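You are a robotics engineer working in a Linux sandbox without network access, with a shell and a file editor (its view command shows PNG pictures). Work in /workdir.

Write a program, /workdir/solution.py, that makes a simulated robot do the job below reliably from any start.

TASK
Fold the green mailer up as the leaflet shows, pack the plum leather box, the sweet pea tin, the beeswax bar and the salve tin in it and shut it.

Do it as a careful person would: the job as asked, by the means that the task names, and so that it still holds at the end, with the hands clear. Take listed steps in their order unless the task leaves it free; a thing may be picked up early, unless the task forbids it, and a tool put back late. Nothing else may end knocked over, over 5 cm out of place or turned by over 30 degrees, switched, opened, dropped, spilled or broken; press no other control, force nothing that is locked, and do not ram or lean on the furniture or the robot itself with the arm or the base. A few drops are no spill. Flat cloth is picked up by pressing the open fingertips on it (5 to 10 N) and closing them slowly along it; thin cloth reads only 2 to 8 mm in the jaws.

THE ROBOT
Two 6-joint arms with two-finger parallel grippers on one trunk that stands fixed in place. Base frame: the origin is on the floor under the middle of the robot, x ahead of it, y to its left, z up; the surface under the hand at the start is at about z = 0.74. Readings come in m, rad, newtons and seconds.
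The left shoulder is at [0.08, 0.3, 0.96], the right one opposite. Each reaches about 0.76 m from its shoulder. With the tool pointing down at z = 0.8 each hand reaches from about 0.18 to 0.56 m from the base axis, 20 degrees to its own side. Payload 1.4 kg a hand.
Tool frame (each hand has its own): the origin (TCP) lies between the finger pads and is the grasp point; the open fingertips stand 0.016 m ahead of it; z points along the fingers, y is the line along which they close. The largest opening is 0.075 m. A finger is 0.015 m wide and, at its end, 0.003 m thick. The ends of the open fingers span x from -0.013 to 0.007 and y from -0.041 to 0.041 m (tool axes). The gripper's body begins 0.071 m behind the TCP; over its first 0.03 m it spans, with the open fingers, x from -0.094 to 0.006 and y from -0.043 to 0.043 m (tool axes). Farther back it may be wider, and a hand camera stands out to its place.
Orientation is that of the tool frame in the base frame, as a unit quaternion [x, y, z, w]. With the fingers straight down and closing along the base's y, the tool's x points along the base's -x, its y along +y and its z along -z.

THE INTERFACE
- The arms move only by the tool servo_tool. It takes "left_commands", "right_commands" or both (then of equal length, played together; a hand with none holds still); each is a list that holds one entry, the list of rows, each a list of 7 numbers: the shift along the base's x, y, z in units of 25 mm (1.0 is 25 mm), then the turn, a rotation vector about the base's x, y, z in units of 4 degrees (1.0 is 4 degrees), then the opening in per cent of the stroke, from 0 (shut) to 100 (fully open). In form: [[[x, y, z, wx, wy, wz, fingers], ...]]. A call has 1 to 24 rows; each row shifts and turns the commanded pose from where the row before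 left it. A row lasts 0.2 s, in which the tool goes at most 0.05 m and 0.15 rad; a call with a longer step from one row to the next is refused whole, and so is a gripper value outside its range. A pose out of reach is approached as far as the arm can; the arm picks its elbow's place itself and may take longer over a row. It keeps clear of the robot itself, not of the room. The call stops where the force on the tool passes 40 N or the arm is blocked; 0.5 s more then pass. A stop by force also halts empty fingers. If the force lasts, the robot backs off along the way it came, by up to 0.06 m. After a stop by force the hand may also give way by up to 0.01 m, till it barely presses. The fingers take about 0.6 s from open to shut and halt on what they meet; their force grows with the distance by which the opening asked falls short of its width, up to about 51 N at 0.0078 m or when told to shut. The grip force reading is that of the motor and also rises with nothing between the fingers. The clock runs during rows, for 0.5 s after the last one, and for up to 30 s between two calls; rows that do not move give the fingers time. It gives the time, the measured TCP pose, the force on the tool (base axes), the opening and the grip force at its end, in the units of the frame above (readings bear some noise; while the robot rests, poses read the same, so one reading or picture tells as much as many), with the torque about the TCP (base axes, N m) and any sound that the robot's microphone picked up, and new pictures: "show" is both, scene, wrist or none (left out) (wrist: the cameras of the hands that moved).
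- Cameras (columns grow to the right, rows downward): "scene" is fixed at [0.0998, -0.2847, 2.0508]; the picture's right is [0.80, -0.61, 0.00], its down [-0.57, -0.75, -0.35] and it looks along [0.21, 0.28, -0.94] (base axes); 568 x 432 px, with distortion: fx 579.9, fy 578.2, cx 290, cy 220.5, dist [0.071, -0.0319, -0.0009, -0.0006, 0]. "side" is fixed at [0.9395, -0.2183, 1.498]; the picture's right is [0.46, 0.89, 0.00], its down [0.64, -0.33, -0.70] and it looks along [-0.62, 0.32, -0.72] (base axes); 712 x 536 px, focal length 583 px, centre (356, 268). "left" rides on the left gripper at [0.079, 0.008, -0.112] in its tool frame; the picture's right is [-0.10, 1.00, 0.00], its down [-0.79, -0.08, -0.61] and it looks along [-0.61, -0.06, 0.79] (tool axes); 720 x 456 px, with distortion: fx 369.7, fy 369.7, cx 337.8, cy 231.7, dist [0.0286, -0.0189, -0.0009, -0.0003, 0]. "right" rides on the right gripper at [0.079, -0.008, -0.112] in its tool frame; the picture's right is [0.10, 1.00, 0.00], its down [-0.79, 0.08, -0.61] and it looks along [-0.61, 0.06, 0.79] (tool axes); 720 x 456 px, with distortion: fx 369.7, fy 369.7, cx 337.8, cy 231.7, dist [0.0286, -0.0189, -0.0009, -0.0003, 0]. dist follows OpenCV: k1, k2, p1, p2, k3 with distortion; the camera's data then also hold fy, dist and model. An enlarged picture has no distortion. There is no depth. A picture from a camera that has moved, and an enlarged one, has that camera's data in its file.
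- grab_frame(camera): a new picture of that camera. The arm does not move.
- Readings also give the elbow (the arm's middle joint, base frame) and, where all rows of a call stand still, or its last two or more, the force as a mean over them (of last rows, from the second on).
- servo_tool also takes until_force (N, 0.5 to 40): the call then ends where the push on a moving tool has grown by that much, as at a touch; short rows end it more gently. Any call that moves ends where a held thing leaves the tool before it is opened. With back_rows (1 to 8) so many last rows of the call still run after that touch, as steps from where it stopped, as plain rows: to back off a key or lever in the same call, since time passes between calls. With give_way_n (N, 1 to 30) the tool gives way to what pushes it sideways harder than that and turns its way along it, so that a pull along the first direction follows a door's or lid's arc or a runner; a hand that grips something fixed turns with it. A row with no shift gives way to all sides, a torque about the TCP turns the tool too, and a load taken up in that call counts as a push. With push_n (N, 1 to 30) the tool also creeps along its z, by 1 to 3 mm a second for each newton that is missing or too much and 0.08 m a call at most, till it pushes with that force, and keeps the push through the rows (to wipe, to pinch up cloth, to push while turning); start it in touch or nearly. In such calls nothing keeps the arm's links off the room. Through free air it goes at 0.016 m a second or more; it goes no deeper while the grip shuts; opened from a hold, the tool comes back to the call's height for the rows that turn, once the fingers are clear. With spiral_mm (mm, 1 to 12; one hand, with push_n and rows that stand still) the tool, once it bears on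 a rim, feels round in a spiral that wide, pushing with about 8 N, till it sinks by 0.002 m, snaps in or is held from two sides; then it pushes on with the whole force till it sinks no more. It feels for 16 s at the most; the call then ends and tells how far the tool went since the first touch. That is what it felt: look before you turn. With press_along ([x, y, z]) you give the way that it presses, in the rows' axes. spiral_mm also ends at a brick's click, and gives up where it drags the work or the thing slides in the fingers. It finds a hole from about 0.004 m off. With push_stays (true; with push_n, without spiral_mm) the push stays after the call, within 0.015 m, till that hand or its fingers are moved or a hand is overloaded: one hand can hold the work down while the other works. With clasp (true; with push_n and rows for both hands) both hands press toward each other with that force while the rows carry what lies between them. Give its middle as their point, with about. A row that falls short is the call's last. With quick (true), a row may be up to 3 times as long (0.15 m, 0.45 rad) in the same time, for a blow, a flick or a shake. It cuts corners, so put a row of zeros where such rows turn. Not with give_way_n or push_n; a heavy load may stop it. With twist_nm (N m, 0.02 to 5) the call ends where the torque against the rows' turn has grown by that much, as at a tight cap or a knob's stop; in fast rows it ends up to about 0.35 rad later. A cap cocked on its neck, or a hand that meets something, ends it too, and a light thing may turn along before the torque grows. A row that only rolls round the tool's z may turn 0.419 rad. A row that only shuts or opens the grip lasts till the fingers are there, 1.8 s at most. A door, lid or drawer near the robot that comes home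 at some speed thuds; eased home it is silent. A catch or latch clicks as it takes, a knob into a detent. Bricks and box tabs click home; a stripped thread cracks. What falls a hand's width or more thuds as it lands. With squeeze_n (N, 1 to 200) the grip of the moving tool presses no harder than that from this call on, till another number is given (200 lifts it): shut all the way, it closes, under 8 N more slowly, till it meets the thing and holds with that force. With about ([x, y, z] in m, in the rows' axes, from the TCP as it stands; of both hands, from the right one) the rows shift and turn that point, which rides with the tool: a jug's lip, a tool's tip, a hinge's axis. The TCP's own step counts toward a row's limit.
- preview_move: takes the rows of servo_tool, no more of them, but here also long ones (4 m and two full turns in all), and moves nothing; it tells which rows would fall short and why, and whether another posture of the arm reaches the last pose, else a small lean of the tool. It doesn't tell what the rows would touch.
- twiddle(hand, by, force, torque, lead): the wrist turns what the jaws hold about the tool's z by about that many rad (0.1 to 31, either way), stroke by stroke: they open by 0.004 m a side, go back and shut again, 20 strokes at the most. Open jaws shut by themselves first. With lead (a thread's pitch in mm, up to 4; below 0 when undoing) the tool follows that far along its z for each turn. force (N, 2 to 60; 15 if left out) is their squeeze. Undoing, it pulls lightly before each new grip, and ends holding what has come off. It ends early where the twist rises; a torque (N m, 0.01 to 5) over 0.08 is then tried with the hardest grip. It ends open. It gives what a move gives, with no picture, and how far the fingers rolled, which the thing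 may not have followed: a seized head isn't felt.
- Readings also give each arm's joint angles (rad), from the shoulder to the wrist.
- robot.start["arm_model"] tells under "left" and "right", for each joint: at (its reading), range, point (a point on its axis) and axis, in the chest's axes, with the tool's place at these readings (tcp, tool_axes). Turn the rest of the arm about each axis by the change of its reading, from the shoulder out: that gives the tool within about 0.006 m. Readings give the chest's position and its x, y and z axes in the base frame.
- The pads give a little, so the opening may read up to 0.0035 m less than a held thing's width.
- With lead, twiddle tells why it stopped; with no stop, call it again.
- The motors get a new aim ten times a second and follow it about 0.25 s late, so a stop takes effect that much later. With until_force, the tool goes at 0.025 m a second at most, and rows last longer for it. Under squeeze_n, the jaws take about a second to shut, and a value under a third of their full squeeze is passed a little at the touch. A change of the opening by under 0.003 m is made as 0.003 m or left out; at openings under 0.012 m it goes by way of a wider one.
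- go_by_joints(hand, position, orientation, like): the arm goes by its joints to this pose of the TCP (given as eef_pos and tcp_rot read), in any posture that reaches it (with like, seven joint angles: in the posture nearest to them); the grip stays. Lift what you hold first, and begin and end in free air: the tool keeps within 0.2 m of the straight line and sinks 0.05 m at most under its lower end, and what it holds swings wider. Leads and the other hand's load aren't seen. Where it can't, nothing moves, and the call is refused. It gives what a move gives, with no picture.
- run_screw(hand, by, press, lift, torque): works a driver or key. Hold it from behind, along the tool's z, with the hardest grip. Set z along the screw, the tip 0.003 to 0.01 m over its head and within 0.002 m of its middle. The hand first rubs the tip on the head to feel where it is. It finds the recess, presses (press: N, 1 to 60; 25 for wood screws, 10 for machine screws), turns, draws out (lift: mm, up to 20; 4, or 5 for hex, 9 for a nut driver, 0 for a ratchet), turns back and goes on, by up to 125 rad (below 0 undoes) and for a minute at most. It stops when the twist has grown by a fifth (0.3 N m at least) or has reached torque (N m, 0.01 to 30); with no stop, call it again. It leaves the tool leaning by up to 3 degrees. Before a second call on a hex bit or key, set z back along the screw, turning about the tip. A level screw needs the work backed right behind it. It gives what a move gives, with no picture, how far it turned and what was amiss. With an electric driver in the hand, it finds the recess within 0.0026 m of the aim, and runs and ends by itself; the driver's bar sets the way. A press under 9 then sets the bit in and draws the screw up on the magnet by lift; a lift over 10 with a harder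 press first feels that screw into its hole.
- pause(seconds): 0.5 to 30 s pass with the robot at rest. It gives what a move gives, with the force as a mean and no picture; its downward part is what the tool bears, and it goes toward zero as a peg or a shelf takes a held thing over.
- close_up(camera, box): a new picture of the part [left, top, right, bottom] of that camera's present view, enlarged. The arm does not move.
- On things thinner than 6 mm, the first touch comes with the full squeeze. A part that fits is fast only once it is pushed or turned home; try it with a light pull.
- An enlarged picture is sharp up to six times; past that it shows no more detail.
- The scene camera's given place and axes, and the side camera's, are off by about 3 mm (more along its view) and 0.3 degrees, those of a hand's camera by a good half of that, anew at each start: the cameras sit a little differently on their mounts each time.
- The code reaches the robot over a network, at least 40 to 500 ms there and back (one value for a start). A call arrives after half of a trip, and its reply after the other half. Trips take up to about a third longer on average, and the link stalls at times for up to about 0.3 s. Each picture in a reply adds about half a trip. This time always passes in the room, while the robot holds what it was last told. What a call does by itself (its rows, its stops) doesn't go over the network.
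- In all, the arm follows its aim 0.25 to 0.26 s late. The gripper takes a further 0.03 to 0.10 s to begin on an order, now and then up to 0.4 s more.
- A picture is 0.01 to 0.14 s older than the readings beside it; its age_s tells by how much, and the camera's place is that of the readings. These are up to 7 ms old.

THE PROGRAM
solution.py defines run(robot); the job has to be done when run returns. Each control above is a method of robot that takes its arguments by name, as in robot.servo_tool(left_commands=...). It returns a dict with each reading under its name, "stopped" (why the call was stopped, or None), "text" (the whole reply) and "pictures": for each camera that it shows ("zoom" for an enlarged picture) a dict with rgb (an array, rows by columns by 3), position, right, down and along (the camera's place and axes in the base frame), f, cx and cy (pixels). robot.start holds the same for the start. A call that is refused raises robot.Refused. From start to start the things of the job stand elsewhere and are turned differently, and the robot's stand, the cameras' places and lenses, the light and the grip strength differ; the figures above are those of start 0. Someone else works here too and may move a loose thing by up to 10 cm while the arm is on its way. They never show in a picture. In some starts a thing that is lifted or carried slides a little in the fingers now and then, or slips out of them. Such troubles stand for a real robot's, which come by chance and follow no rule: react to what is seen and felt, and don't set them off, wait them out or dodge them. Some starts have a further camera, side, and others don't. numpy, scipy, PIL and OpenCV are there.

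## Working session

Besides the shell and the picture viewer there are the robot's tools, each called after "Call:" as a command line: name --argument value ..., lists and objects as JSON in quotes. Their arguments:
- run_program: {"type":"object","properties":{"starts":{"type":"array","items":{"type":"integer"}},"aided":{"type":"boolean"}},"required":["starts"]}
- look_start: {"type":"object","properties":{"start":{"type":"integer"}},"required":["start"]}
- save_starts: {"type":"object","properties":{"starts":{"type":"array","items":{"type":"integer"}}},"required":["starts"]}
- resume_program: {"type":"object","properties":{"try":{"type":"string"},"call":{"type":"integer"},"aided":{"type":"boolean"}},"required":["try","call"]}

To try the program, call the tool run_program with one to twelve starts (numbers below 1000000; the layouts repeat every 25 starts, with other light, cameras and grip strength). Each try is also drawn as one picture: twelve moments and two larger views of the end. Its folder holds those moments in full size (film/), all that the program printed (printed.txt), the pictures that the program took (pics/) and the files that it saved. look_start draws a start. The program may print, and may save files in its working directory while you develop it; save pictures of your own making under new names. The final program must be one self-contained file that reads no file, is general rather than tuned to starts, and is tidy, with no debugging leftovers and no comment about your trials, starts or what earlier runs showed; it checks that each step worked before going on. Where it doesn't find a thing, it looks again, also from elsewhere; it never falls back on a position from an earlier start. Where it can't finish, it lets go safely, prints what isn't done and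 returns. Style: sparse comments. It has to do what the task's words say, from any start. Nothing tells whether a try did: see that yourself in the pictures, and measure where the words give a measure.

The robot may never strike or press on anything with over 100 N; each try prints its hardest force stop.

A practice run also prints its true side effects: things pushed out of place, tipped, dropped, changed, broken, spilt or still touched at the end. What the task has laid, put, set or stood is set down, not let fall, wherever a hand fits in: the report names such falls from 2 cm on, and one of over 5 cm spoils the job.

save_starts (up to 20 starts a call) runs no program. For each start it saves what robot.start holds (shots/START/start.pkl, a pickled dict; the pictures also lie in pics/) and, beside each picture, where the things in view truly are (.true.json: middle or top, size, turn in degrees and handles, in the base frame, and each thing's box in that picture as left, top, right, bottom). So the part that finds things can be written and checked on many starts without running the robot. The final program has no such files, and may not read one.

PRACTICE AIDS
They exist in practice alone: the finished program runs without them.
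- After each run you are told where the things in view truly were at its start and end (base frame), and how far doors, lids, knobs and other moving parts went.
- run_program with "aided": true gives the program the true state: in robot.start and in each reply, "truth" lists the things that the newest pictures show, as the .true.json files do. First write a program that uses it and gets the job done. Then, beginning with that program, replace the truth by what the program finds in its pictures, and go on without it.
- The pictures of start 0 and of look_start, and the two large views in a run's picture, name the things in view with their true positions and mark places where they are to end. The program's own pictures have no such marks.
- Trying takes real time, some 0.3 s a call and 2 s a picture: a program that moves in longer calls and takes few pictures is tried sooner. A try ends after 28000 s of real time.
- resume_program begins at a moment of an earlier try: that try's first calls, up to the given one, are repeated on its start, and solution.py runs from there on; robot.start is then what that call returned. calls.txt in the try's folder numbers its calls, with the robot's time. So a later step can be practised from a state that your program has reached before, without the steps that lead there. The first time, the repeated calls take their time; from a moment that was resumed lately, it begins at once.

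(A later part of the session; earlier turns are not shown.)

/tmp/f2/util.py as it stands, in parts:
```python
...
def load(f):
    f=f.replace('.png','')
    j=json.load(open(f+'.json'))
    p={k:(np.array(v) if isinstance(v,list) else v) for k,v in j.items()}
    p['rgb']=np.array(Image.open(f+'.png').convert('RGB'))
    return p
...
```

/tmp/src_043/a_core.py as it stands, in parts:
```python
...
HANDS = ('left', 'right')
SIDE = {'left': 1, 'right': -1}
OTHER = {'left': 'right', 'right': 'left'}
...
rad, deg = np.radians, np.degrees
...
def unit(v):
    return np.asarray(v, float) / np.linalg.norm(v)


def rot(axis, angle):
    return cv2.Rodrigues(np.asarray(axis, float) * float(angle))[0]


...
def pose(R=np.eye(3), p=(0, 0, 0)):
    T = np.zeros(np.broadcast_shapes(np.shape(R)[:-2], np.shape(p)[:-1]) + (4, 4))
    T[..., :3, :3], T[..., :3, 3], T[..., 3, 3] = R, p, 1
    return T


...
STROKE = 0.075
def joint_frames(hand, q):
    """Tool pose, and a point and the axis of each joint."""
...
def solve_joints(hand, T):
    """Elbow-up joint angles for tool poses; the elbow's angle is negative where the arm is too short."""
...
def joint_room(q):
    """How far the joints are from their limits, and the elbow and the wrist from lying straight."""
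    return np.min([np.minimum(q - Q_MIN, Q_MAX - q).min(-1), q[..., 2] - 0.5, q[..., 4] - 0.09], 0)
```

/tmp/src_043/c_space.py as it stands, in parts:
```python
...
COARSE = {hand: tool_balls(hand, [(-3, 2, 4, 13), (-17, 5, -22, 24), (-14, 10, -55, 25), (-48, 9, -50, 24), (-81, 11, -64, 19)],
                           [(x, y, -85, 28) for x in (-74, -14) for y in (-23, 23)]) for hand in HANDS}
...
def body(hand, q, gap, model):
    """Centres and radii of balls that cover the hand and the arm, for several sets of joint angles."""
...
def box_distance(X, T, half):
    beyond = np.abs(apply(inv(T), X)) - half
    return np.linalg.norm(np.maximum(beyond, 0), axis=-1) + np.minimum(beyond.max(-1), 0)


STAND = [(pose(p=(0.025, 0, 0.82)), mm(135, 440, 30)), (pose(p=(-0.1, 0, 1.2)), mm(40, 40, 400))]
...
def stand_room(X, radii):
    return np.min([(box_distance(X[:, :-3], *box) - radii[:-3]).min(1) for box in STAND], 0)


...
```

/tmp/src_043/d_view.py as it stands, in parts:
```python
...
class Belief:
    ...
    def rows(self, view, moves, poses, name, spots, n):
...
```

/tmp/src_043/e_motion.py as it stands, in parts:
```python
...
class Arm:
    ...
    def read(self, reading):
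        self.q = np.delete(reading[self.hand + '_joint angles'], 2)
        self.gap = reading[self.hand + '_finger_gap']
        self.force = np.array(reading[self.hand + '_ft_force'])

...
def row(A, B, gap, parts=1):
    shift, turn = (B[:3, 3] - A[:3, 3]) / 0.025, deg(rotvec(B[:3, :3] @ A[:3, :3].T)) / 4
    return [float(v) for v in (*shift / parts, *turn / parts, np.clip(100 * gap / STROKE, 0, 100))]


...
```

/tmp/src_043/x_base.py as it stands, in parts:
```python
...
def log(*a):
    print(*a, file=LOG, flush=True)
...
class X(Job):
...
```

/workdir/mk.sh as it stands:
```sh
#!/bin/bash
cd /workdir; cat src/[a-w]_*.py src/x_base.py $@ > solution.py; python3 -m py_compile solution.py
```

```bash
cd /workdir; cat > cg.py <<'EOF'
import pickle, glob, numpy as np
src=''.join(open(f).read() for f in sorted(glob.glob('src/[a-c]_*.py'))); exec(src)
rng=np.random.default_rng(0)
pairs=[]
for f in glob.glob('runs/043_*/data.pkl'):
    last={}
    for d in pickle.load(open(f,'rb')):
        last[d['h']]=(d['cmd'],d['rows'][-1][6]*STROKE/100)
        if len(last)==2: pairs.append((last['left'],last['right']))
def D(q,g):
    (X,a),(Y,b)=(body(h,q[h],g[h],COARSE) for h in HANDS)
    d=np.linalg.norm(X[:,:,None]-Y[:,None],axis=-1)-a[:,None]-b
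    return d
near=[];low=[]
for (ql,gl),(qr,gr) in pairs:
    d=D({'left':ql,'right':qr},{'left':gl,'right':gr}).min()
    st=[stand_room(*body(h,q,g,COARSE))[0] for h,q,g in (('left',ql,gl),('right',qr,gr))]
    if d<.09: near.append(((ql,gl),(qr,gr)))
    if min(st)<.05: low.append(((ql,gl),(qr,gr),int(np.argmin(st))))
print(len(pairs),len(near),len(low))
out=[]
def jit(T,s,a): return pose(rot(rng.normal(0,rad(a),3),1)@T[:3,:3],T[:3,3]+rng.normal(0,s,3))
while len(out)<2400:
    kind='stand' if len(out)%4==0 else 'arm'
    if kind=='arm':
        p=near[rng.integers(len(near))]; m=HANDS[rng.integers(2)]
    else:
        p=low[rng.integers(len(low))]; m=HANDS[p[2]]
    g={h:p[i][1] for i,h in enumerate(HANDS)}
    T={h:jit(joint_frames(h,p[i][0])[0],.012,5) for i,h in enumerate(HANDS)}
    u=unit(rng.normal(0,1,3)+((0,-SIDE[m]*1.2,0) if kind=='arm' else (-1,0,-.7)))
    ts=np.arange(-.08,.16,.004)
    P=pose(p=ts[:,None]*u)@T[m]
    q={m:solve_joints(m,P),OTHER[m]:np.tile(solve_joints(OTHER[m],T[OTHER[m]]),(len(ts),1))}
    ok=np.minimum(*(joint_room(v) for v in q.values()))>.08
    da=D(q,g).min((1,2)); ds=np.minimum(*(stand_room(*body(h,q[h],g[h],COARSE)) for h in HANDS))
    main,rest=(da,ds) if kind=='arm' else (ds,da)
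    ks=np.flatnonzero((main[:-1]>.045)&(main[1:]<=.045))
    if not len(ks): continue
    k=ks[0]; sl=slice(k,k+23)
    if k+23>len(ts) or not ok[sl].all() or main[sl].min()>-.005 or rest[sl].min()<(.015 if kind=='arm' else .045): continue
    out.append((kind,m,P[sl],T[OTHER[m]],g))
pickle.dump(out,open('pool.pkl','wb')); print(len(out))
EOF
time python3 cg.py
cat > ex2.py <<'EOF'
@guard
def run(robot):
    x=X(robot); pool=pickle.load(open('/workdir/pool.pkl','rb')); out=[]
    rng=np.random.default_rng(int(abs(np.array(robot.start['left_eef_pos']).sum())*1e5))
    for i in rng.permutation(len(pool))[:150]:
        kind,m,P,B,g=pool[i]; rows={}
        for h in HANDS:
            Ts=[x.arms[h].sent]+(list(P) if h==m else [B]*len(P))
            rows[h+'_commands']=[[row(a,b,g[h]) for a,b in zip(Ts,Ts[1:])]]
        try: t=robot.preview_move(**rows)['text']
        except robot.Refused as e: t='REF '+str(e)
        out.append((i,t))
    pickle.dump(out,open('prev.pkl','wb'))
EOF
./mk.sh ex2.py
```

```text
2469 538 578
2400
real	1m26.556s
user	1m12.997s
sys	0m13.605s
```

Call:
run_program --starts '[0,1,2,3,4,5,6,7]'

```text
start 0: the program ran to its end; ended at 30 s after 150 calls; force stops 0; side effects: none; picture: runs/044_start0/film.png
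truly, at the start (base frame, m): green mailer middle [0.307, 0.091, 0.741], turned -65.0 degrees; plum leather box middle [0.274, -0.234, 0.749], turned 180.0 degrees; green mailer inside top [0.311, 0.093, 0.743], turned -65.0 degrees; sweet pea tin middle [0.347, 0.413, 0.748], turned -140.0 degrees; beeswax bar middle [0.235, 0.408, 0.748], turned -164.0 degrees; salve tin middle [0.429, -0.227, 0.749], turned 118.0 degrees; green mailer front wall middle [0.216, 0.05, 0.741], turned to 0.0 degrees (shut 90.0, open 0.0); green mailer right front ear middle [0.273, -0.073, 0.741], turned to -0.0 degrees (shut 90.0, open 0.0); green mailer right outer wall middle [0.366, -0.038, 0.741], turned to 0.0 degrees (shut 90.0, open 0.0); green mailer left back ear middle [0.341, 0.255, 0.741], turned to 0.0 degrees (shut 90.0, open 0.0); green mailer right wall top middle [0.382, -0.072, 0.741], turned to 0.0 degrees (shut 90.0, open 0.0); green mailer left lid wing middle [0.439, 0.286, 0.741], turned to 0.0 degrees (shut 90.0, open 0.0); green mailer left wall top middle [0.232, 0.255, 0.741], turned to 0.0 degrees (shut 90.0, open 0.0); green mailer left inner wall middle [0.217, 0.289, 0.741], turned to 0.0 degrees (shut 90.0, open 0.0); green mailer left outer wall middle [0.248, 0.221, 0.741], turned to 0.0 degrees (shut 90.0, open 0.0); green mailer right inner wall middle [0.397, -0.106, 0.741], turned to 0.0 degrees (shut 90.0, open 0.0)
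truly, at the end (base frame, m): green mailer middle [0.307, 0.091, 0.741], turned -65.0 degrees; plum leather box middle [0.274, -0.234, 0.749], turned 180.0 degrees; green mailer inside top [0.311, 0.093, 0.743], turned -65.0 degrees; sweet pea tin middle [0.347, 0.413, 0.748], turned -140.0 degrees; beeswax bar middle [0.235, 0.408, 0.748], turned -164.0 degrees; salve tin middle [0.429, -0.227, 0.749], turned 118.0 degrees; green mailer front wall middle [0.216, 0.05, 0.741], turned to 0.0 degrees (shut 90.0, open 0.0); green mailer right front ear middle [0.273, -0.073, 0.741], turned to -0.0 degrees (shut 90.0, open 0.0); green mailer right outer wall middle [0.366, -0.038, 0.741], turned to 0.0 degrees (shut 90.0, open 0.0); green mailer left back ear middle [0.341, 0.255, 0.741], turned to 0.0 degrees (shut 90.0, open 0.0); green mailer right wall top middle [0.382, -0.072, 0.741], turned to 0.0 degrees (shut 90.0, open 0.0); green mailer left lid wing middle [0.439, 0.286, 0.741], turned to 0.0 degrees (shut 90.0, open 0.0); green mailer left wall top middle [0.232, 0.255, 0.741], turned to 0.0 degrees (shut 90.0, open 0.0); green mailer left inner wall middle [0.217, 0.289, 0.741], turned to 0.0 degrees (shut 90.0, open 0.0); green mailer left outer wall middle [0.248, 0.221, 0.741], turned to 0.0 degrees (shut 90.0, open 0.0); green mailer right inner wall middle [0.397, -0.106, 0.741], turned to 0.0 degrees (shut 90.0, open 0.0)
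truly, parts that move: green mailer front wall turns from 90 (shut) to 0 (open) degrees: 0 at the start, 0 to 0 on the way, 0 at the end; green mailer right front ear turns from 90 (shut) to 0 (open) degrees: -0 at the start, -0 to -0 on the way, -0 at the end; green mailer right outer wall turns from 90 (shut) to 0 (open) degrees: 0 at the start, 0 to 0 on the way, 0 at the end; green mailer left back ear turns from 90 (shut) to 0 (open) degrees: 0 at the start, 0 to 0 on the way, 0 at the end; green mailer right wall top turns from 90 (shut) to 0 (open) degrees: 0 at the start, 0 to 0 on the way, 0 at the end; green mailer left lid wing turns from 90 (shut) to 0 (open) degrees: 0 at the start, 0 to 0 on the way, 0 at the end; green mailer left wall top turns from 90 (shut) to 0 (open) degrees: 0 at the start, 0 to 0 on the way, 0 at the end; green mailer left inner wall turns from 90 (shut) to 0 (open) degrees: 0 at the start, 0 to 0 on the way, 0 at the end

start 1: the program ran to its end; ended at 40 s after 150 calls; force stops 0; side effects: none; picture: runs/044_start1/film.png
truly, at the start (base frame, m): green mailer middle [0.306, 0.019, 0.741], turned -115.0 degrees; plum leather box middle [0.306, -0.288, 0.749], turned 147.0 degrees; green mailer inside top [0.309, 0.017, 0.743], turned -115.0 degrees; sweet pea tin middle [0.523, 0.296, 0.748], turned 126.0 degrees; beeswax bar middle [0.272, 0.287, 0.748], turned 133.0 degrees; salve tin middle [0.419, -0.253, 0.749], turned -115.0 degrees; green mailer right back ear middle [0.34, -0.145, 0.741], turned to 0.0 degrees (shut 90.0, open 0.0); green mailer right lid wing middle [0.437, -0.176, 0.741], turned to 0.0 degrees (shut 90.0, open 0.0); green mailer right outer wall middle [0.246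, -0.111, 0.741], turned to 0.0 degrees (shut 90.0, open 0.0); green mailer right wall top middle [0.231, -0.145, 0.741], turned to 0.0 degrees (shut 90.0, open 0.0); green mailer right inner wall middle [0.216, -0.178, 0.741], turned to 0.0 degrees (shut 90.0, open 0.0); green mailer back wall middle [0.397, -0.023, 0.741], turned to -0.0 degrees (shut 90.0, open 0.0); green mailer lid middle [0.487, -0.064, 0.741], turned to -0.0 degrees (shut 90.0, open 0.0); green mailer front wall middle [0.214, 0.06, 0.741], turned to 0.0 degrees (shut 90.0, open 0.0); green mailer left front ear middle [0.271, 0.183, 0.741], turned to -0.0 degrees (shut 90.0, open 0.0); green mailer left outer wall middle [0.365, 0.148, 0.741], turned to 0.0 degrees (shut 90.0, open 0.0)
truly, at the end (base frame, m): green mailer middle [0.306, 0.019, 0.741], turned -115.0 degrees; plum leather box middle [0.306, -0.288, 0.749], turned 147.0 degrees; green mailer inside top [0.309, 0.017, 0.743], turned -115.0 degrees; sweet pea tin middle [0.523, 0.296, 0.748], turned 126.0 degrees; beeswax bar middle [0.272, 0.287, 0.748], turned 133.0 degrees; salve tin middle [0.419, -0.253, 0.749], turned -115.0 degrees; green mailer right back ear middle [0.34, -0.145, 0.741], turned to 0.0 degrees (shut 90.0, open 0.0); green mailer right lid wing middle [0.437, -0.176, 0.741], turned to 0.0 degrees (shut 90.0, open 0.0); green mailer right outer wall middle [0.246, -0.111, 0.741], turned to 0.0 degrees (shut 90.0, open 0.0); green mailer right wall top middle [0.231, -0.145, 0.741], turned to 0.0 degrees (shut 90.0, open 0.0); green mailer right inner wall middle [0.216, -0.178, 0.741], turned to 0.0 degrees (shut 90.0, open 0.0); green mailer back wall middle [0.397, -0.023, 0.741], turned to -0.0 degrees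 (shut 90.0, open 0.0); green mailer lid middle [0.487, -0.064, 0.741], turned to -0.0 degrees (shut 90.0, open 0.0); green mailer front wall middle [0.214, 0.06, 0.741], turned to 0.0 degrees (shut 90.0, open 0.0); green mailer left front ear middle [0.271, 0.183, 0.741], turned to -0.0 degrees (shut 90.0, open 0.0); green mailer left outer wall middle [0.365, 0.148, 0.741], turned to 0.0 degrees (shut 90.0, open 0.0)
truly, parts that move: green mailer right back ear turns from 90 (shut) to 0 (open) degrees: 0 at the start, 0 to 0 on the way, 0 at the end; green mailer right lid wing turns from 90 (shut) to 0 (open) degrees: 0 at the start, 0 to 0 on the way, 0 at the end; green mailer right outer wall turns from 90 (shut) to 0 (open) degrees: 0 at the start, 0 to 0 on the way, 0 at the end; green mailer right wall top turns from 90 (shut) to 0 (open) degrees: 0 at the start, 0 to 0 on the way, 0 at the end; green mailer right inner wall turns from 90 (shut) to 0 (open) degrees: 0 at the start, 0 to 0 on the way, 0 at the end; green mailer back wall turns from 90 (shut) to 0 (open) degrees: -0 at the start, -0 to -0 on the way, -0 at the end; green mailer lid turns from 90 (shut) to 0 (open) degrees: -0 at the start, -0 to -0 on the way, -0 at the end; green mailer front wall turns from 90 (shut) to 0 (open) degrees: 0 at the start, 0 to 0 on the way, 0 at the end

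start 2: the program ran to its end; ended at 52 s after 150 calls; force stops 0; side effects: none; picture: runs/044_start2/film.png
truly, at the start (base frame, m): green mailer middle [0.376, 0.053, 0.741], turned -93.0 degrees; plum leather box middle [0.579, -0.196, 0.749], turned 85.0 degrees; green mailer inside top [0.38, 0.053, 0.743], turned -93.0 degrees; sweet pea tin middle [0.381, 0.348, 0.748], turned 174.0 degrees; beeswax bar middle [0.437, 0.411, 0.748], turned 12.0 degrees; salve tin middle [0.448, -0.283, 0.749], turned 20.0 degrees; green mailer right outer wall middle [0.369, -0.089, 0.741], turned to 0.0 degrees (shut 90.0, open 0.0); green mailer right front ear middle [0.27, -0.076, 0.741], turned to -0.0 degrees (shut 90.0, open 0.0); green mailer right wall top middle [0.367, -0.126, 0.741], turned to 0.0 degrees (shut 90.0, open 0.0); green mailer right inner wall middle [0.365, -0.163, 0.741], turned to 0.0 degrees (shut 90.0, open 0.0); green mailer right back ear middle [0.468, -0.087, 0.741], turned to 0.0 degrees (shut 90.0, open 0.0); green mailer front wall middle [0.276, 0.058, 0.741], turned to 0.0 degrees (shut 90.0, open 0.0); green mailer left front ear middle [0.284, 0.193, 0.741], turned to -0.0 degrees (shut 90.0, open 0.0); green mailer left outer wall middle [0.384, 0.196, 0.741], turned to 0.0 degrees (shut 90.0, open 0.0); green mailer left wall top middle [0.386, 0.233, 0.741], turned to 0.0 degrees (shut 90.0, open 0.0); green mailer back wall middle [0.477, 0.048, 0.741], turned to -0.0 degrees (shut 90.0, open 0.0)
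truly, at the end (base frame, m): green mailer middle [0.376, 0.053, 0.741], turned -93.0 degrees; plum leather box middle [0.579, -0.196, 0.749], turned 85.0 degrees; green mailer inside top [0.38, 0.053, 0.743], turned -93.0 degrees; sweet pea tin middle [0.381, 0.348, 0.748], turned 174.0 degrees; beeswax bar middle [0.437, 0.411, 0.748], turned 12.0 degrees; salve tin middle [0.448, -0.283, 0.749], turned 20.0 degrees; green mailer right outer wall middle [0.369, -0.089, 0.741], turned to 0.0 degrees (shut 90.0, open 0.0); green mailer right front ear middle [0.27, -0.076, 0.741], turned to -0.0 degrees (shut 90.0, open 0.0); green mailer right wall top middle [0.367, -0.126, 0.741], turned to 0.0 degrees (shut 90.0, open 0.0); green mailer right inner wall middle [0.365, -0.163, 0.741], turned to 0.0 degrees (shut 90.0, open 0.0); green mailer right back ear middle [0.468, -0.087, 0.741], turned to 0.0 degrees (shut 90.0, open 0.0); green mailer front wall middle [0.276, 0.058, 0.741], turned to 0.0 degrees (shut 90.0, open 0.0); green mailer left front ear middle [0.284, 0.193, 0.741], turned to -0.0 degrees (shut 90.0, open 0.0); green mailer left outer wall middle [0.384, 0.196, 0.741], turned to 0.0 degrees (shut 90.0, open 0.0); green mailer left wall top middle [0.386, 0.233, 0.741], turned to 0.0 degrees (shut 90.0, open 0.0); green mailer back wall middle [0.477, 0.048, 0.741], turned to -0.0 degrees (shut 90.0, open 0.0)
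truly, parts that move: green mailer right outer wall turns from 90 (shut) to 0 (open) degrees: 0 at the start, 0 to 0 on the way, 0 at the end; green mailer right front ear turns from 90 (shut) to 0 (open) degrees: -0 at the start, -0 to -0 on the way, -0 at the end; green mailer right wall top turns from 90 (shut) to 0 (open) degrees: 0 at the start, 0 to 0 on the way, 0 at the end; green mailer right inner wall turns from 90 (shut) to 0 (open) degrees: 0 at the start, 0 to 0 on the way, 0 at the end; green mailer right back ear turns from 90 (shut) to 0 (open) degrees: 0 at the start, 0 to 0 on the way, 0 at the end; green mailer front wall turns from 90 (shut) to 0 (open) degrees: 0 at the start, 0 to 0 on the way, 0 at the end; green mailer left front ear turns from 90 (shut) to 0 (open) degrees: -0 at the start, -0 to -0 on the way, -0 at the end; green mailer left outer wall turns from 90 (shut) to 0 (open) degrees: 0 at the start, 0 to 0 on the way, 0 at the end

start 3: the program ran to its end; ended at 36 s after 150 calls; force stops 0; side effects: none; picture: runs/044_start3/film.png
truly, at the start (base frame, m): green mailer middle [0.345, 0.069, 0.741], turned -101.0 degrees; plum leather box middle [0.273, -0.259, 0.749], turned 51.0 degrees; green mailer inside top [0.349, 0.068, 0.743], turned -101.0 degrees; sweet pea tin middle [0.563, 0.361, 0.748], turned 32.0 degrees; beeswax bar middle [0.267, 0.359, 0.748], turned 65.0 degrees; salve tin middle [0.377, -0.264, 0.749], turned -146.0 degrees; green mailer right front ear middle [0.223, -0.045, 0.741], turned to -0.0 degrees (shut 90.0, open 0.0); green mailer right outer wall middle [0.319, -0.071, 0.741], turned to 0.0 degrees (shut 90.0, open 0.0); green mailer left outer wall middle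 [0.372, 0.209, 0.741], turned to 0.0 degrees (shut 90.0, open 0.0); green mailer left front ear middle [0.273, 0.22, 0.741], turned to -0.0 degrees (shut 90.0, open 0.0); green mailer right wall top middle [0.312, -0.108, 0.741], turned to 0.0 degrees (shut 90.0, open 0.0); green mailer left wall top middle [0.379, 0.245, 0.741], turned to 0.0 degrees (shut 90.0, open 0.0); green mailer right inner wall middle [0.305, -0.144, 0.741], turned to 0.0 degrees (shut 90.0, open 0.0); green mailer left inner wall middle [0.386, 0.282, 0.741], turned to 0.0 degrees (shut 90.0, open 0.0); green mailer front wall middle [0.247, 0.088, 0.741], turned to 0.0 degrees (shut 90.0, open 0.0); green mailer left back ear middle [0.468, 0.183, 0.741], turned to 0.0 degrees (shut 90.0, open 0.0)
truly, at the end (base frame, m): green mailer middle [0.345, 0.069, 0.741], turned -101.0 degrees; plum leather box middle [0.273, -0.259, 0.749], turned 51.0 degrees; green mailer inside top [0.349, 0.068, 0.743], turned -101.0 degrees; sweet pea tin middle [0.563, 0.361, 0.748], turned 32.0 degrees; beeswax bar middle [0.267, 0.359, 0.748], turned 65.0 degrees; salve tin middle [0.377, -0.264, 0.749], turned -146.0 degrees; green mailer right front ear middle [0.223, -0.045, 0.741], turned to -0.0 degrees (shut 90.0, open 0.0); green mailer right outer wall middle [0.319, -0.071, 0.741], turned to 0.0 degrees (shut 90.0, open 0.0); green mailer left outer wall middle [0.372, 0.209, 0.741], turned to 0.0 degrees (shut 90.0, open 0.0); green mailer left front ear middle [0.273, 0.22, 0.741], turned to -0.0 degrees (shut 90.0, open 0.0); green mailer right wall top middle [0.312, -0.108, 0.741], turned to 0.0 degrees (shut 90.0, open 0.0); green mailer left wall top middle [0.379, 0.245, 0.741], turned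 to 0.0 degrees (shut 90.0, open 0.0); green mailer right inner wall middle [0.305, -0.144, 0.741], turned to 0.0 degrees (shut 90.0, open 0.0); green mailer left inner wall middle [0.386, 0.282, 0.741], turned to 0.0 degrees (shut 90.0, open 0.0); green mailer front wall middle [0.247, 0.088, 0.741], turned to 0.0 degrees (shut 90.0, open 0.0); green mailer left back ear middle [0.468, 0.183, 0.741], turned to 0.0 degrees (shut 90.0, open 0.0)
truly, parts that move: green mailer right front ear turns from 90 (shut) to 0 (open) degrees: -0 at the start, -0 to -0 on the way, -0 at the end; green mailer right outer wall turns from 90 (shut) to 0 (open) degrees: 0 at the start, 0 to 0 on the way, 0 at the end; green mailer left outer wall turns from 90 (shut) to 0 (open) degrees: 0 at the start, 0 to 0 on the way, 0 at the end; green mailer left front ear turns from 90 (shut) to 0 (open) degrees: -0 at the start, -0 to -0 on the way, -0 at the end; green mailer right wall top turns from 90 (shut) to 0 (open) degrees: 0 at the start, 0 to 0 on the way, 0 at the end; green mailer left wall top turns from 90 (shut) to 0 (open) degrees: 0 at the start, 0 to 0 on the way, 0 at the end; green mailer right inner wall turns from 90 (shut) to 0 (open) degrees: 0 at the start, 0 to 0 on the way, 0 at the end; green mailer left inner wall turns from 90 (shut) to 0 (open) degrees: 0 at the start, 0 to 0 on the way, 0 at the end

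start 4: the program ran to its end; ended at 24 s after 150 calls; force stops 0; side effects: none; picture: runs/044_start4/film.png
truly, at the start (base frame, m): green mailer middle [0.302, -0.008, 0.741], turned -94.0 degrees; plum leather box middle [0.213, -0.353, 0.749], turned -156.0 degrees; green mailer inside top [0.306, -0.008, 0.743], turned -94.0 degrees; sweet pea tin middle [0.552, 0.236, 0.748], turned -67.0 degrees; beeswax bar middle [0.294, 0.314, 0.748], turned -131.0 degrees; salve tin middle [0.347, -0.422, 0.749], turned -24.0 degrees; green mailer left outer wall middle [0.312, 0.134, 0.741], turned to 0.0 degrees (shut 90.0, open 0.0); green mailer left wall top middle [0.314, 0.171, 0.741], turned to 0.0 degrees (shut 90.0, open 0.0); green mailer left back ear middle [0.41, 0.12, 0.741], turned to 0.0 degrees (shut 90.0, open 0.0); green mailer left front ear middle [0.212, 0.133, 0.741], turned to -0.0 degrees (shut 90.0, open 0.0); green mailer back wall middle [0.402, -0.015, 0.741], turned to -0.0 degrees (shut 90.0, open 0.0); green mailer left inner wall middle [0.317, 0.208, 0.741], turned to 0.0 degrees (shut 90.0, open 0.0); green mailer front wall middle [0.202, -0.001, 0.741], turned to 0.0 degrees (shut 90.0, open 0.0); green mailer right outer wall middle [0.292, -0.15, 0.741], turned to 0.0 degrees (shut 90.0, open 0.0); green mailer right wall top middle [0.289, -0.187, 0.741], turned to 0.0 degrees (shut 90.0, open 0.0); green mailer right inner wall middle [0.287, -0.224, 0.741], turned to 0.0 degrees (shut 90.0, open 0.0)
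truly, at the end (base frame, m): green mailer middle [0.302, -0.008, 0.741], turned -94.0 degrees; plum leather box middle [0.213, -0.353, 0.749], turned -156.0 degrees; green mailer inside top [0.306, -0.008, 0.743], turned -94.0 degrees; sweet pea tin middle [0.552, 0.236, 0.748], turned -67.0 degrees; beeswax bar middle [0.294, 0.314, 0.748], turned -131.0 degrees; salve tin middle [0.347, -0.422, 0.749], turned -24.0 degrees; green mailer left outer wall middle [0.312, 0.134, 0.741], turned to 0.0 degrees (shut 90.0, open 0.0); green mailer left wall top middle [0.314, 0.171, 0.741], turned to 0.0 degrees (shut 90.0, open 0.0); green mailer left back ear middle [0.41, 0.12, 0.741], turned to 0.0 degrees (shut 90.0, open 0.0); green mailer left front ear middle [0.212, 0.133, 0.741], turned to -0.0 degrees (shut 90.0, open 0.0); green mailer back wall middle [0.402, -0.015, 0.741], turned to -0.0 degrees (shut 90.0, open 0.0); green mailer left inner wall middle [0.317, 0.208, 0.741], turned to 0.0 degrees (shut 90.0, open 0.0); green mailer front wall middle [0.202, -0.001, 0.741], turned to 0.0 degrees (shut 90.0, open 0.0); green mailer right outer wall middle [0.292, -0.15, 0.741], turned to 0.0 degrees (shut 90.0, open 0.0); green mailer right wall top middle [0.289, -0.187, 0.741], turned to 0.0 degrees (shut 90.0, open 0.0); green mailer right inner wall middle [0.287, -0.224, 0.741], turned to 0.0 degrees (shut 90.0, open 0.0)
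truly, parts that move: green mailer left outer wall turns from 90 (shut) to 0 (open) degrees: 0 at the start, 0 to 0 on the way, 0 at the end; green mailer left wall top turns from 90 (shut) to 0 (open) degrees: 0 at the start, 0 to 0 on the way, 0 at the end; green mailer left back ear turns from 90 (shut) to 0 (open) degrees: 0 at the start, 0 to 0 on the way, 0 at the end; green mailer left front ear turns from 90 (shut) to 0 (open) degrees: -0 at the start, -0 to -0 on the way, -0 at the end; green mailer back wall turns from 90 (shut) to 0 (open) degrees: -0 at the start, -0 to -0 on the way, -0 at the end; green mailer left inner wall turns from 90 (shut) to 0 (open) degrees: 0 at the start, 0 to 0 on the way, 0 at the end; green mailer front wall turns from 90 (shut) to 0 (open) degrees: 0 at the start, 0 to 0 on the way, 0 at the end; green mailer right outer wall turns from 90 (shut) to 0 (open) degrees: 0 at the start, 0 to 0 on the way, 0 at the end

start 5: the program ran to its end; ended at 23 s after 150 calls; force stops 0; side effects: none; picture: runs/044_start5/film.png
truly, at the start (base frame, m): green mailer middle [0.435, -0.029, 0.741], turned -87.0 degrees; plum leather box middle [0.317, -0.266, 0.749], turned 168.0 degrees; green mailer inside top [0.439, -0.029, 0.743], turned -87.0 degrees; sweet pea tin middle [0.622, 0.295, 0.748], turned -74.0 degrees; beeswax bar middle [0.33, 0.32, 0.748], turned 165.0 degrees; salve tin middle [0.59, -0.34, 0.749], turned -118.0 degrees; green mailer right front ear middle [0.343, -0.169, 0.741], turned to -0.0 degrees (shut 90.0, open 0.0); green mailer right wall top middle [0.444, -0.209, 0.741], turned to 0.0 degrees (shut 90.0, open 0.0); green mailer right outer wall middle [0.442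, -0.172, 0.741], turned to 0.0 degrees (shut 90.0, open 0.0); green mailer right inner wall middle [0.446, -0.246, 0.741], turned to 0.0 degrees (shut 90.0, open 0.0); green mailer left front ear middle [0.329, 0.1, 0.741], turned to -0.0 degrees (shut 90.0, open 0.0); green mailer left outer wall middle [0.427, 0.113, 0.741], turned to 0.0 degrees (shut 90.0, open 0.0); green mailer left wall top middle [0.425, 0.15, 0.741], turned to 0.0 degrees (shut 90.0, open 0.0); green mailer front wall middle [0.335, -0.035, 0.741], turned to 0.0 degrees (shut 90.0, open 0.0); green mailer right back ear middle [0.541, -0.159, 0.741], turned to 0.0 degrees (shut 90.0, open 0.0); green mailer left inner wall middle [0.423, 0.187, 0.741], turned to 0.0 degrees (shut 90.0, open 0.0)
truly, at the end (base frame, m): green mailer middle [0.435, -0.029, 0.741], turned -87.0 degrees; plum leather box middle [0.317, -0.266, 0.749], turned 168.0 degrees; green mailer inside top [0.439, -0.029, 0.743], turned -87.0 degrees; sweet pea tin middle [0.622, 0.295, 0.748], turned -74.0 degrees; beeswax bar middle [0.33, 0.32, 0.748], turned 165.0 degrees; salve tin middle [0.59, -0.34, 0.749], turned -118.0 degrees; green mailer right front ear middle [0.343, -0.169, 0.741], turned to -0.0 degrees (shut 90.0, open 0.0); green mailer right wall top middle [0.444, -0.209, 0.741], turned to 0.0 degrees (shut 90.0, open 0.0); green mailer right outer wall middle [0.442, -0.172, 0.741], turned to 0.0 degrees (shut 90.0, open 0.0); green mailer right inner wall middle [0.446, -0.246, 0.741], turned to 0.0 degrees (shut 90.0, open 0.0); green mailer left front ear middle [0.329, 0.1, 0.741], turned to -0.0 degrees (shut 90.0, open 0.0); green mailer left outer wall middle [0.427, 0.113, 0.741], turned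 to 0.0 degrees (shut 90.0, open 0.0); green mailer left wall top middle [0.425, 0.15, 0.741], turned to 0.0 degrees (shut 90.0, open 0.0); green mailer front wall middle [0.335, -0.035, 0.741], turned to 0.0 degrees (shut 90.0, open 0.0); green mailer right back ear middle [0.541, -0.159, 0.741], turned to 0.0 degrees (shut 90.0, open 0.0); green mailer left inner wall middle [0.423, 0.187, 0.741], turned to 0.0 degrees (shut 90.0, open 0.0)
truly, parts that move: green mailer right front ear turns from 90 (shut) to 0 (open) degrees: -0 at the start, -0 to -0 on the way, -0 at the end; green mailer right wall top turns from 90 (shut) to 0 (open) degrees: 0 at the start, 0 to 0 on the way, 0 at the end; green mailer right outer wall turns from 90 (shut) to 0 (open) degrees: 0 at the start, 0 to 0 on the way, 0 at the end; green mailer right inner wall turns from 90 (shut) to 0 (open) degrees: 0 at the start, 0 to 0 on the way, 0 at the end; green mailer left front ear turns from 90 (shut) to 0 (open) degrees: -0 at the start, -0 to -0 on the way, -0 at the end; green mailer left outer wall turns from 90 (shut) to 0 (open) degrees: 0 at the start, 0 to 0 on the way, 0 at the end; green mailer left wall top turns from 90 (shut) to 0 (open) degrees: 0 at the start, 0 to 0 on the way, 0 at the end; green mailer front wall turns from 90 (shut) to 0 (open) degrees: 0 at the start, 0 to 0 on the way, 0 at the end

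start 6: the program ran to its end; ended at 9 s after 150 calls; force stops 0; side effects: none; picture: runs/044_start6/film.png
truly, at the start (base frame, m): green mailer middle [0.415, 0.062, 0.741], turned -81.0 degrees; plum leather box middle [0.373, -0.25, 0.749], turned 156.0 degrees; green mailer inside top [0.419, 0.063, 0.743], turned -81.0 degrees; sweet pea tin middle [0.52, 0.322, 0.748], turned 42.0 degrees; beeswax bar middle [0.615, 0.308, 0.748], turned 116.0 degrees; salve tin middle [0.679, -0.222, 0.749], turned -55.0 degrees; green mailer right front ear middle [0.338, -0.086, 0.741], turned to -0.0 degrees (shut 90.0, open 0.0); green mailer front wall middle [0.316, 0.047, 0.741], turned to 0.0 degrees (shut 90.0, open 0.0); green mailer right outer wall middle [0.437, -0.078, 0.741], turned to 0.0 degrees (shut 90.0, open 0.0); green mailer right wall top middle [0.443, -0.115, 0.741], turned to 0.0 degrees (shut 90.0, open 0.0); green mailer right inner wall middle [0.448, -0.152, 0.741], turned to 0.0 degrees (shut 90.0, open 0.0); green mailer left inner wall middle [0.382, 0.276, 0.741], turned to 0.0 degrees (shut 90.0, open 0.0); green mailer left front ear middle [0.296, 0.181, 0.741], turned to -0.0 degrees (shut 90.0, open 0.0); green mailer right back ear middle [0.534, -0.056, 0.741], turned to 0.0 degrees (shut 90.0, open 0.0); green mailer back wall middle [0.515, 0.078, 0.741], turned to -0.0 degrees (shut 90.0, open 0.0); green mailer left wall top middle [0.387, 0.24, 0.741], turned to 0.0 degrees (shut 90.0, open 0.0)
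truly, at the end (base frame, m): green mailer middle [0.415, 0.062, 0.741], turned -81.0 degrees; plum leather box middle [0.373, -0.25, 0.749], turned 156.0 degrees; green mailer inside top [0.419, 0.063, 0.743], turned -81.0 degrees; sweet pea tin middle [0.52, 0.322, 0.748], turned 42.0 degrees; beeswax bar middle [0.615, 0.308, 0.748], turned 116.0 degrees; salve tin middle [0.679, -0.222, 0.749], turned -55.0 degrees; green mailer right front ear middle [0.338, -0.086, 0.741], turned to -0.0 degrees (shut 90.0, open 0.0); green mailer front wall middle [0.316, 0.047, 0.741], turned to 0.0 degrees (shut 90.0, open 0.0); green mailer right outer wall middle [0.437, -0.078, 0.741], turned to 0.0 degrees (shut 90.0, open 0.0); green mailer right wall top middle [0.443, -0.115, 0.741], turned to 0.0 degrees (shut 90.0, open 0.0); green mailer right inner wall middle [0.448, -0.152, 0.741], turned to 0.0 degrees (shut 90.0, open 0.0); green mailer left inner wall middle [0.382, 0.276, 0.741], turned to 0.0 degrees (shut 90.0, open 0.0); green mailer left front ear middle [0.296, 0.181, 0.741], turned to -0.0 degrees (shut 90.0, open 0.0); green mailer right back ear middle [0.534, -0.056, 0.741], turned to 0.0 degrees (shut 90.0, open 0.0); green mailer back wall middle [0.515, 0.078, 0.741], turned to -0.0 degrees (shut 90.0, open 0.0); green mailer left wall top middle [0.387, 0.24, 0.741], turned to 0.0 degrees (shut 90.0, open 0.0)
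truly, parts that move: green mailer right front ear turns from 90 (shut) to 0 (open) degrees: -0 at the start, -0 to -0 on the way, -0 at the end; green mailer front wall turns from 90 (shut) to 0 (open) degrees: 0 at the start, 0 to 0 on the way, 0 at the end; green mailer right outer wall turns from 90 (shut) to 0 (open) degrees: 0 at the start, 0 to 0 on the way, 0 at the end; green mailer right wall top turns from 90 (shut) to 0 (open) degrees: 0 at the start, 0 to 0 on the way, 0 at the end; green mailer right inner wall turns from 90 (shut) to 0 (open) degrees: 0 at the start, 0 to 0 on the way, 0 at the end; green mailer left inner wall turns from 90 (shut) to 0 (open) degrees: 0 at the start, 0 to 0 on the way, 0 at the end; green mailer left front ear turns from 90 (shut) to 0 (open) degrees: -0 at the start, -0 to -0 on the way, -0 at the end; green mailer right back ear turns from 90 (shut) to 0 (open) degrees: 0 at the start, 0 to 0 on the way, 0 at the end

start 7: the program ran to its end; ended at 15 s after 150 calls; force stops 0; side effects: none; picture: runs/044_start7/film.png
truly, at the start (base frame, m): green mailer middle [0.341, -0.006, 0.741], turned -101.0 degrees; plum leather box middle [0.475, -0.307, 0.749], turned -4.0 degrees; green mailer inside top [0.345, -0.007, 0.743], turned -101.0 degrees; sweet pea tin middle [0.507, 0.215, 0.748], turned 89.0 degrees; beeswax bar middle [0.261, 0.277, 0.748], turned -127.0 degrees; salve tin middle [0.59, -0.316, 0.749], turned -139.0 degrees; green mailer left front ear middle [0.27, 0.145, 0.741], turned to -0.0 degrees (shut 90.0, open 0.0); green mailer front wall middle [0.242, 0.013, 0.741], turned to 0.0 degrees (shut 90.0, open 0.0); green mailer left outer wall middle [0.368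, 0.133, 0.741], turned to 0.0 degrees (shut 90.0, open 0.0); green mailer left wall top middle [0.376, 0.17, 0.741], turned to 0.0 degrees (shut 90.0, open 0.0); green mailer left inner wall middle [0.383, 0.206, 0.741], turned to 0.0 degrees (shut 90.0, open 0.0); green mailer left back ear middle [0.464, 0.107, 0.741], turned to 0.0 degrees (shut 90.0, open 0.0); green mailer right front ear middle [0.217, -0.12, 0.741], turned to -0.0 degrees (shut 90.0, open 0.0); green mailer back wall middle [0.44, -0.026, 0.741], turned to -0.0 degrees (shut 90.0, open 0.0); leaflet middle [0.371, -0.75, 0.873], turned 90.0 degrees; green mailer right inner wall middle [0.299, -0.219, 0.741], turned to 0.0 degrees (shut 90.0, open 0.0)
truly, at the end (base frame, m): green mailer middle [0.341, -0.006, 0.741], turned -101.0 degrees; plum leather box middle [0.475, -0.307, 0.749], turned -4.0 degrees; green mailer inside top [0.345, -0.007, 0.743], turned -101.0 degrees; sweet pea tin middle [0.507, 0.215, 0.748], turned 89.0 degrees; beeswax bar middle [0.261, 0.277, 0.748], turned -127.0 degrees; salve tin middle [0.59, -0.316, 0.749], turned -139.0 degrees; green mailer left front ear middle [0.27, 0.145, 0.741], turned to -0.0 degrees (shut 90.0, open 0.0); green mailer front wall middle [0.242, 0.013, 0.741], turned to 0.0 degrees (shut 90.0, open 0.0); green mailer left outer wall middle [0.368, 0.133, 0.741], turned to 0.0 degrees (shut 90.0, open 0.0); green mailer left wall top middle [0.376, 0.17, 0.741], turned to 0.0 degrees (shut 90.0, open 0.0); green mailer left inner wall middle [0.383, 0.206, 0.741], turned to 0.0 degrees (shut 90.0, open 0.0); green mailer left back ear middle [0.464, 0.107, 0.741], turned to 0.0 degrees (shut 90.0, open 0.0); green mailer right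 front ear middle [0.217, -0.12, 0.741], turned to -0.0 degrees (shut 90.0, open 0.0); green mailer back wall middle [0.44, -0.026, 0.741], turned to -0.0 degrees (shut 90.0, open 0.0); leaflet middle [0.371, -0.75, 0.873], turned 90.0 degrees; green mailer right inner wall middle [0.299, -0.219, 0.741], turned to 0.0 degrees (shut 90.0, open 0.0)
truly, parts that move: green mailer left front ear turns from 90 (shut) to 0 (open) degrees: -0 at the start, -0 to -0 on the way, -0 at the end; green mailer front wall turns from 90 (shut) to 0 (open) degrees: 0 at the start, 0 to 0 on the way, 0 at the end; green mailer left outer wall turns from 90 (shut) to 0 (open) degrees: 0 at the start, 0 to 0 on the way, 0 at the end; green mailer left wall top turns from 90 (shut) to 0 (open) degrees: 0 at the start, 0 to 0 on the way, 0 at the end; green mailer left inner wall turns from 90 (shut) to 0 (open) degrees: 0 at the start, 0 to 0 on the way, 0 at the end; green mailer left back ear turns from 90 (shut) to 0 (open) degrees: 0 at the start, 0 to 0 on the way, 0 at the end; green mailer right front ear turns from 90 (shut) to 0 (open) degrees: -0 at the start, -0 to -0 on the way, -0 at the end; green mailer back wall turns from 90 (shut) to 0 (open) degrees: -0 at the start, -0 to -0 on the way, -0 at the end
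```

```bash
cd /workdir; cat > ca.py <<'EOF'
import pickle, glob, re, numpy as np
from collections import Counter
src=''.join(open(f).read() for f in sorted(glob.glob('src/[a-c]_*.py'))); exec(src)
pool=pickle.load(open('pool.pkl','rb'))
R={}
for f in glob.glob('runs/044_*/prev.pkl'):
    for i,t in pickle.load(open(f,'rb')): R[i]=t
print(len(R))
c=Counter(re.sub(r'[\d.]+','#',m) for t in R.values() for m in re.findall(r'row \d+: ([^;)]*)',t)); print(c.most_common(12))
for t in list(R.values())[:3]: print(t[:700],'\n')
EOF
python3 ca.py
```

```text
957
[('the arm would meet the other arm', 618), ("the arm would meet the robot's body", 232), ('joint # at its end (# is at the shoulder', 1)]
right hand would fall short: row 20, 21, 22, 23 (row 20: the arm would meet the other arm; short by 0.004 m and 0.0 rad; another posture of the arm reaches the last pose) 

left hand would fall short: row 4, 5, 6, 7, 8, 9, 10, 11, 12, 13, 14, 15, 16, 17, 18, 19, 20, 21, 22, 23 (row 4: the arm would meet the other arm; short by 0.005 m and 0.0 rad; no clear posture reaches the last pose from here) 

right hand would fall short: row 18, 19, 20, 21, 22, 23 (row 18: the arm would meet the other arm; short by 0.005 m and 0.0 rad; another posture of the arm reaches the last pose) 
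```

```bash
cd /workdir; cat >> ca.py <<'EOF'
S=[]
for i,t in R.items():
    kind,m,P,B,g=pool[i]
    first={h:int(a) for h,a in re.findall(r'(left|right) hand would fall short: row (\d+)',t)}
    if OTHER[m] in first or first.get(m)==1 or 'joint' in t: continue
    k=first.get(m,24)-1
    what='arm' if 'other arm' in t else 'stand' if 'body' in t else kind
    q={m:solve_joints(m,P),OTHER[m]:np.tile(solve_joints(OTHER[m],B),(len(P),1))}
    S.append((what,m,k,q,g))
pickle.dump(S,open('calS.pkl','wb'))
from collections import defaultdict
A=defaultdict(list); St=defaultdict(list)
for what,m,k,q,g in S:
    kk=min(k,22)
    (X,a),(Y,b)=(body(h,q[h][kk],g[h],COARSE) for h in HANDS)
    if what=='arm':
        d=np.linalg.norm(X[0][:,None]-Y[0],axis=-1)-a[:,None]-b
        A[tuple(sorted(map(int,np.unravel_index(d.argmin(),d.shape))))].append(round(1000*d.min()) if k<23 else -99)
    else:
        Z,r=(X,a) if m=='left' else (Y,b)
        d=np.array([box_distance(Z[0,:-3],*bx)-r[:-3] for bx in STAND]); St[tuple(map(int,np.unravel_index(d.argmin(),d.shape)))].append(round(1000*d.min()) if k<23 else -99)
for T in (A,St):
    for k,v in sorted(T.items()):
        w=[x for x in v if x>-99]
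        if len(v)>2 or max(v)>8: print(k,len(v),'free',len(v)-len(w),np.percentile(w,[0,25,50,75,100]).round() if w else '')
    print()
EOF
python3 ca.py | tail -n +8
```

```text
(0, 22) 3 free 0 [-1.  0.  2.  5.  8.]
(1, 8) 3 free 1 [-13. -12. -10.  -8.  -7.]
(1, 22) 5 free 0 [-6. -5.  0.  2.  4.]
(2, 17) 4 free 3 [8. 8. 8. 8. 8.]
(2, 22) 4 free 0 [-12.  -7.  -2.   2.   3.]
(3, 4) 3 free 1 [-30. -26. -21. -16. -12.]
(3, 6) 3 free 1 [-25. -23. -22. -20. -18.]
(3, 8) 3 free 2 [0. 0. 0. 0. 0.]
(3, 11) 3 free 0 [-32. -24. -17. -11.  -5.]
(3, 22) 14 free 0 [-13.  -9.  -2.   1.  10.]
(3, 28) 1 free 0 [23. 23. 23. 23. 23.]
(4, 5) 4 free 3 [-20. -20. -20. -20. -20.]
(4, 22) 9 free 0 [-3.  0.  1.  2.  9.]
(5, 8) 4 free 2 [-25. -24. -24. -24. -23.]
(5, 11) 3 free 1 [-18. -16. -14. -11.  -9.]
(5, 22) 15 free 0 [-10.  -4.  -1.   4.   5.]
(5, 24) 1 free 0 [15. 15. 15. 15. 15.]
(6, 22) 8 free 0 [ 3.  5.  7.  8. 12.]
(7, 22) 16 free 1 [-6. -2.  1.  4.  8.]
(7, 23) 3 free 0 [ 8.  8.  8. 10. 13.]
(8, 10) 3 free 2 [-17. -17. -17. -17. -17.]
(8, 12) 3 free 1 [-14.  -9.  -4.   0.   5.]
(8, 17) 3 free 3 
(8, 22) 34 free 0 [-12.  -5.  -3.   7.  13.]
(8, 23) 1 free 0 [10. 10. 10. 10. 10.]
(8, 24) 2 free 0 [15. 16. 16. 17. 18.]
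(8, 28) 10 free 0 [ 7. 13. 19. 20. 30.]
(9, 22) 25 free 0 [-9.  1.  4.  7. 15.]
(9, 24) 1 free 0 [17. 17. 17. 17. 17.]
(9, 27) 3 free 0 [ 0.  5. 10. 16. 23.]
(9, 28) 14 free 0 [-1.  9. 20. 26. 32.]
(9, 29) 1 free 0 [31. 31. 31. 31. 31.]
(10, 17) 4 free 4 
(10, 22) 24 free 2 [-22.  -9.  -8.  -3.   7.]
(10, 28) 4 free 0 [12. 13. 13. 13. 14.]
(11, 17) 14 free 14 
(11, 22) 15 free 0 [-14.  -8.   0.   2.  14.]
(11, 28) 2 free 0 [14. 16. 18. 21. 23.]
(12, 22) 16 free 3 [-26. -18. -15.  -4.  13.]
(13, 22) 8 free 1 [-17. -15. -12.  -0.  14.]
(16, 22) 22 free 3 [-20. -16. -14.  -8.  -3.]
(17, 22) 24 free 2 [-22. -15. -11.  -9.  -4.]
(22, 22) 178 free 12 [-24. -14. -10.  -6.   2.]
(22, 23) 10 free 0 [-4. -2. -1.  1.  2.]
(22, 24) 30 free 0 [-7. -1.  3.  5.  8.]
(22, 26) 4 free 0 [-12.  -8.  -4.  -1.   0.]
(22, 27) 5 free 0 [-9. -5. -5.  2.  8.]
(22, 28) 41 free 0 [-12.   9.  16.  21.  33.]
(22, 29) 38 free 0 [10. 21. 29. 34. 37.]
(22, 30) 1 free 0 [18. 18. 18. 18. 18.]

(0, 0) 3 free 0 [-2. -2. -1.  2.  6.]
(0, 3) 2 free 0 [-11.  -6.   0.   6.  11.]
(0, 4) 6 free 0 [ 0.  8. 10. 14. 16.]
(0, 5) 19 free 0 [-5.  2. 11. 14. 17.]
(0, 7) 9 free 0 [-6. 13. 14. 15. 18.]
(0, 8) 2 free 0 [14. 15. 16. 17. 18.]
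(0, 9) 8 free 0 [15. 16. 16. 18. 19.]
(0, 10) 19 free 0 [-1.  4.  7.  9. 18.]
(0, 11) 13 free 0 [-1.  3.  6.  8. 17.]
(0, 12) 12 free 0 [-3.  7.  8. 10. 20.]
(0, 13) 6 free 0 [-6.  2.  8. 15. 19.]
(0, 17) 129 free 7 [-15. -11.  -9.  -7.   3.]
(0, 20) 3 free 1 [-5. -5. -5. -5. -5.]
(0, 21) 3 free 0 [-8. -8. -7. -6. -5.]
```

```bash
cd /workdir; cat > cf.py <<'EOF'
import pickle, glob, numpy as np
from scipy.optimize import least_squares
src=''.join(open(f).read() for f in sorted(glob.glob('src/[a-c]_*.py'))); exec(src)
np.set_printoptions(suppress=True, precision=1, linewidth=200)
S=[s for s in pickle.load(open('calS.pkl','rb')) if s[0]=='arm']
def balls(h,q,g):
    X,r=body(h,q,g,COARSE); T,p,ax=joint_frames(h,q)
    _,sh,el,top,wr,_=p
    extra=[el+t*(top-el) for t in (.15,.3,.5,.7)]+[wr, wr+.03*SIDE[h]*ax[4]]
    return np.r_[X[0],extra], np.r_[r,[.03]*6]
D=[];free=[]
for _,m,k,q,g in S:
    qq={h:(q[h][22] if k==23 else (q[h][k]+q[h][k-1])/2) for h in HANDS}
    (X,a),(Y,b)=(balls(h,qq[h],g[h]) for h in HANDS)
    D.append(np.linalg.norm(X[:,None]-Y,axis=-1)); free.append(k==23)
D=np.array(D)*1000; free=np.array(free); r0=a*1000; n=len(r0)
hand=np.arange(n)<22
def dist(r,use):
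    d=D-r[:,None]-r+1e3*(~use[:,None]|~use)
    d=d+25*(hand[:,None]&hand)
    return d.reshape(len(d),-1)
for name,use in (('base',np.arange(n)<34),('extra',np.ones(n,bool))):
    r=r0.copy()
    for tau in (6,3,1.5):
        def f(r):
            d=dist(r,use); m=d.min(1); m=m-tau*np.log(np.exp(-(d-m[:,None])/tau).sum(1))
            m=np.where(free,np.minimum(m,0),m)
            return np.r_[m*np.where(m>0,2,1),(r-r0)*.25]
        r=least_squares(f,r,loss='soft_l1',f_scale=4,max_nfev=25).x
    m=dist(r,use).min(1)[~free]
    print(name,np.percentile(m,[0,1,5,25,50,75,95,99,100])); print((r-r0)[:22]); print(r[22:]); print(r0[22:])
EOF
time python3 cf.py
```

```text
base [-21.6 -18.6 -12.4  -5.7  -1.8   1.4   6.1  13.4  22.3]
[ -3.2   3.7   9.  -10.7  -6.1   3.6  15.6   7.1  -0.4   6.7  -2.4  -4.3 -13.5 -12.3  -2.3 -10.  -14.7  -5.7  -2.3  -3.8  -5.1  -3.9]
[38.5 44.9 49.7 40.5 29.9 30.3 50.5 84.9 46.  38.  38.  38.  30.  30.  30.  30.  30.  30. ]
[41. 42. 41. 35. 35. 35. 52. 52. 46. 38. 38. 38. 30. 30. 30. 30. 30. 30.]
extra [-21.6 -18.7 -12.3  -5.7  -1.9   1.4   6.   12.3  22.3]
[ -3.2   3.7   9.  -10.7  -6.1   3.6  15.6   7.1  -0.3   6.7  -2.4  -4.3 -13.5 -12.2  -2.4  -8.  -14.8  -5.4  -2.3  -3.8  -5.   -3.9]
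[38.5 44.8 49.8 40.5 30.2 30.3 50.5 84.9 46.  38.  38.  38.  30.  30.  20.4 21.6 29.9 24.8]
[41. 42. 41. 35. 35. 35. 52. 52. 46. 38. 38. 38. 30. 30. 30. 30. 30. 30.]
real	0m57.436s
user	0m52.321s
sys	0m14.023s
```

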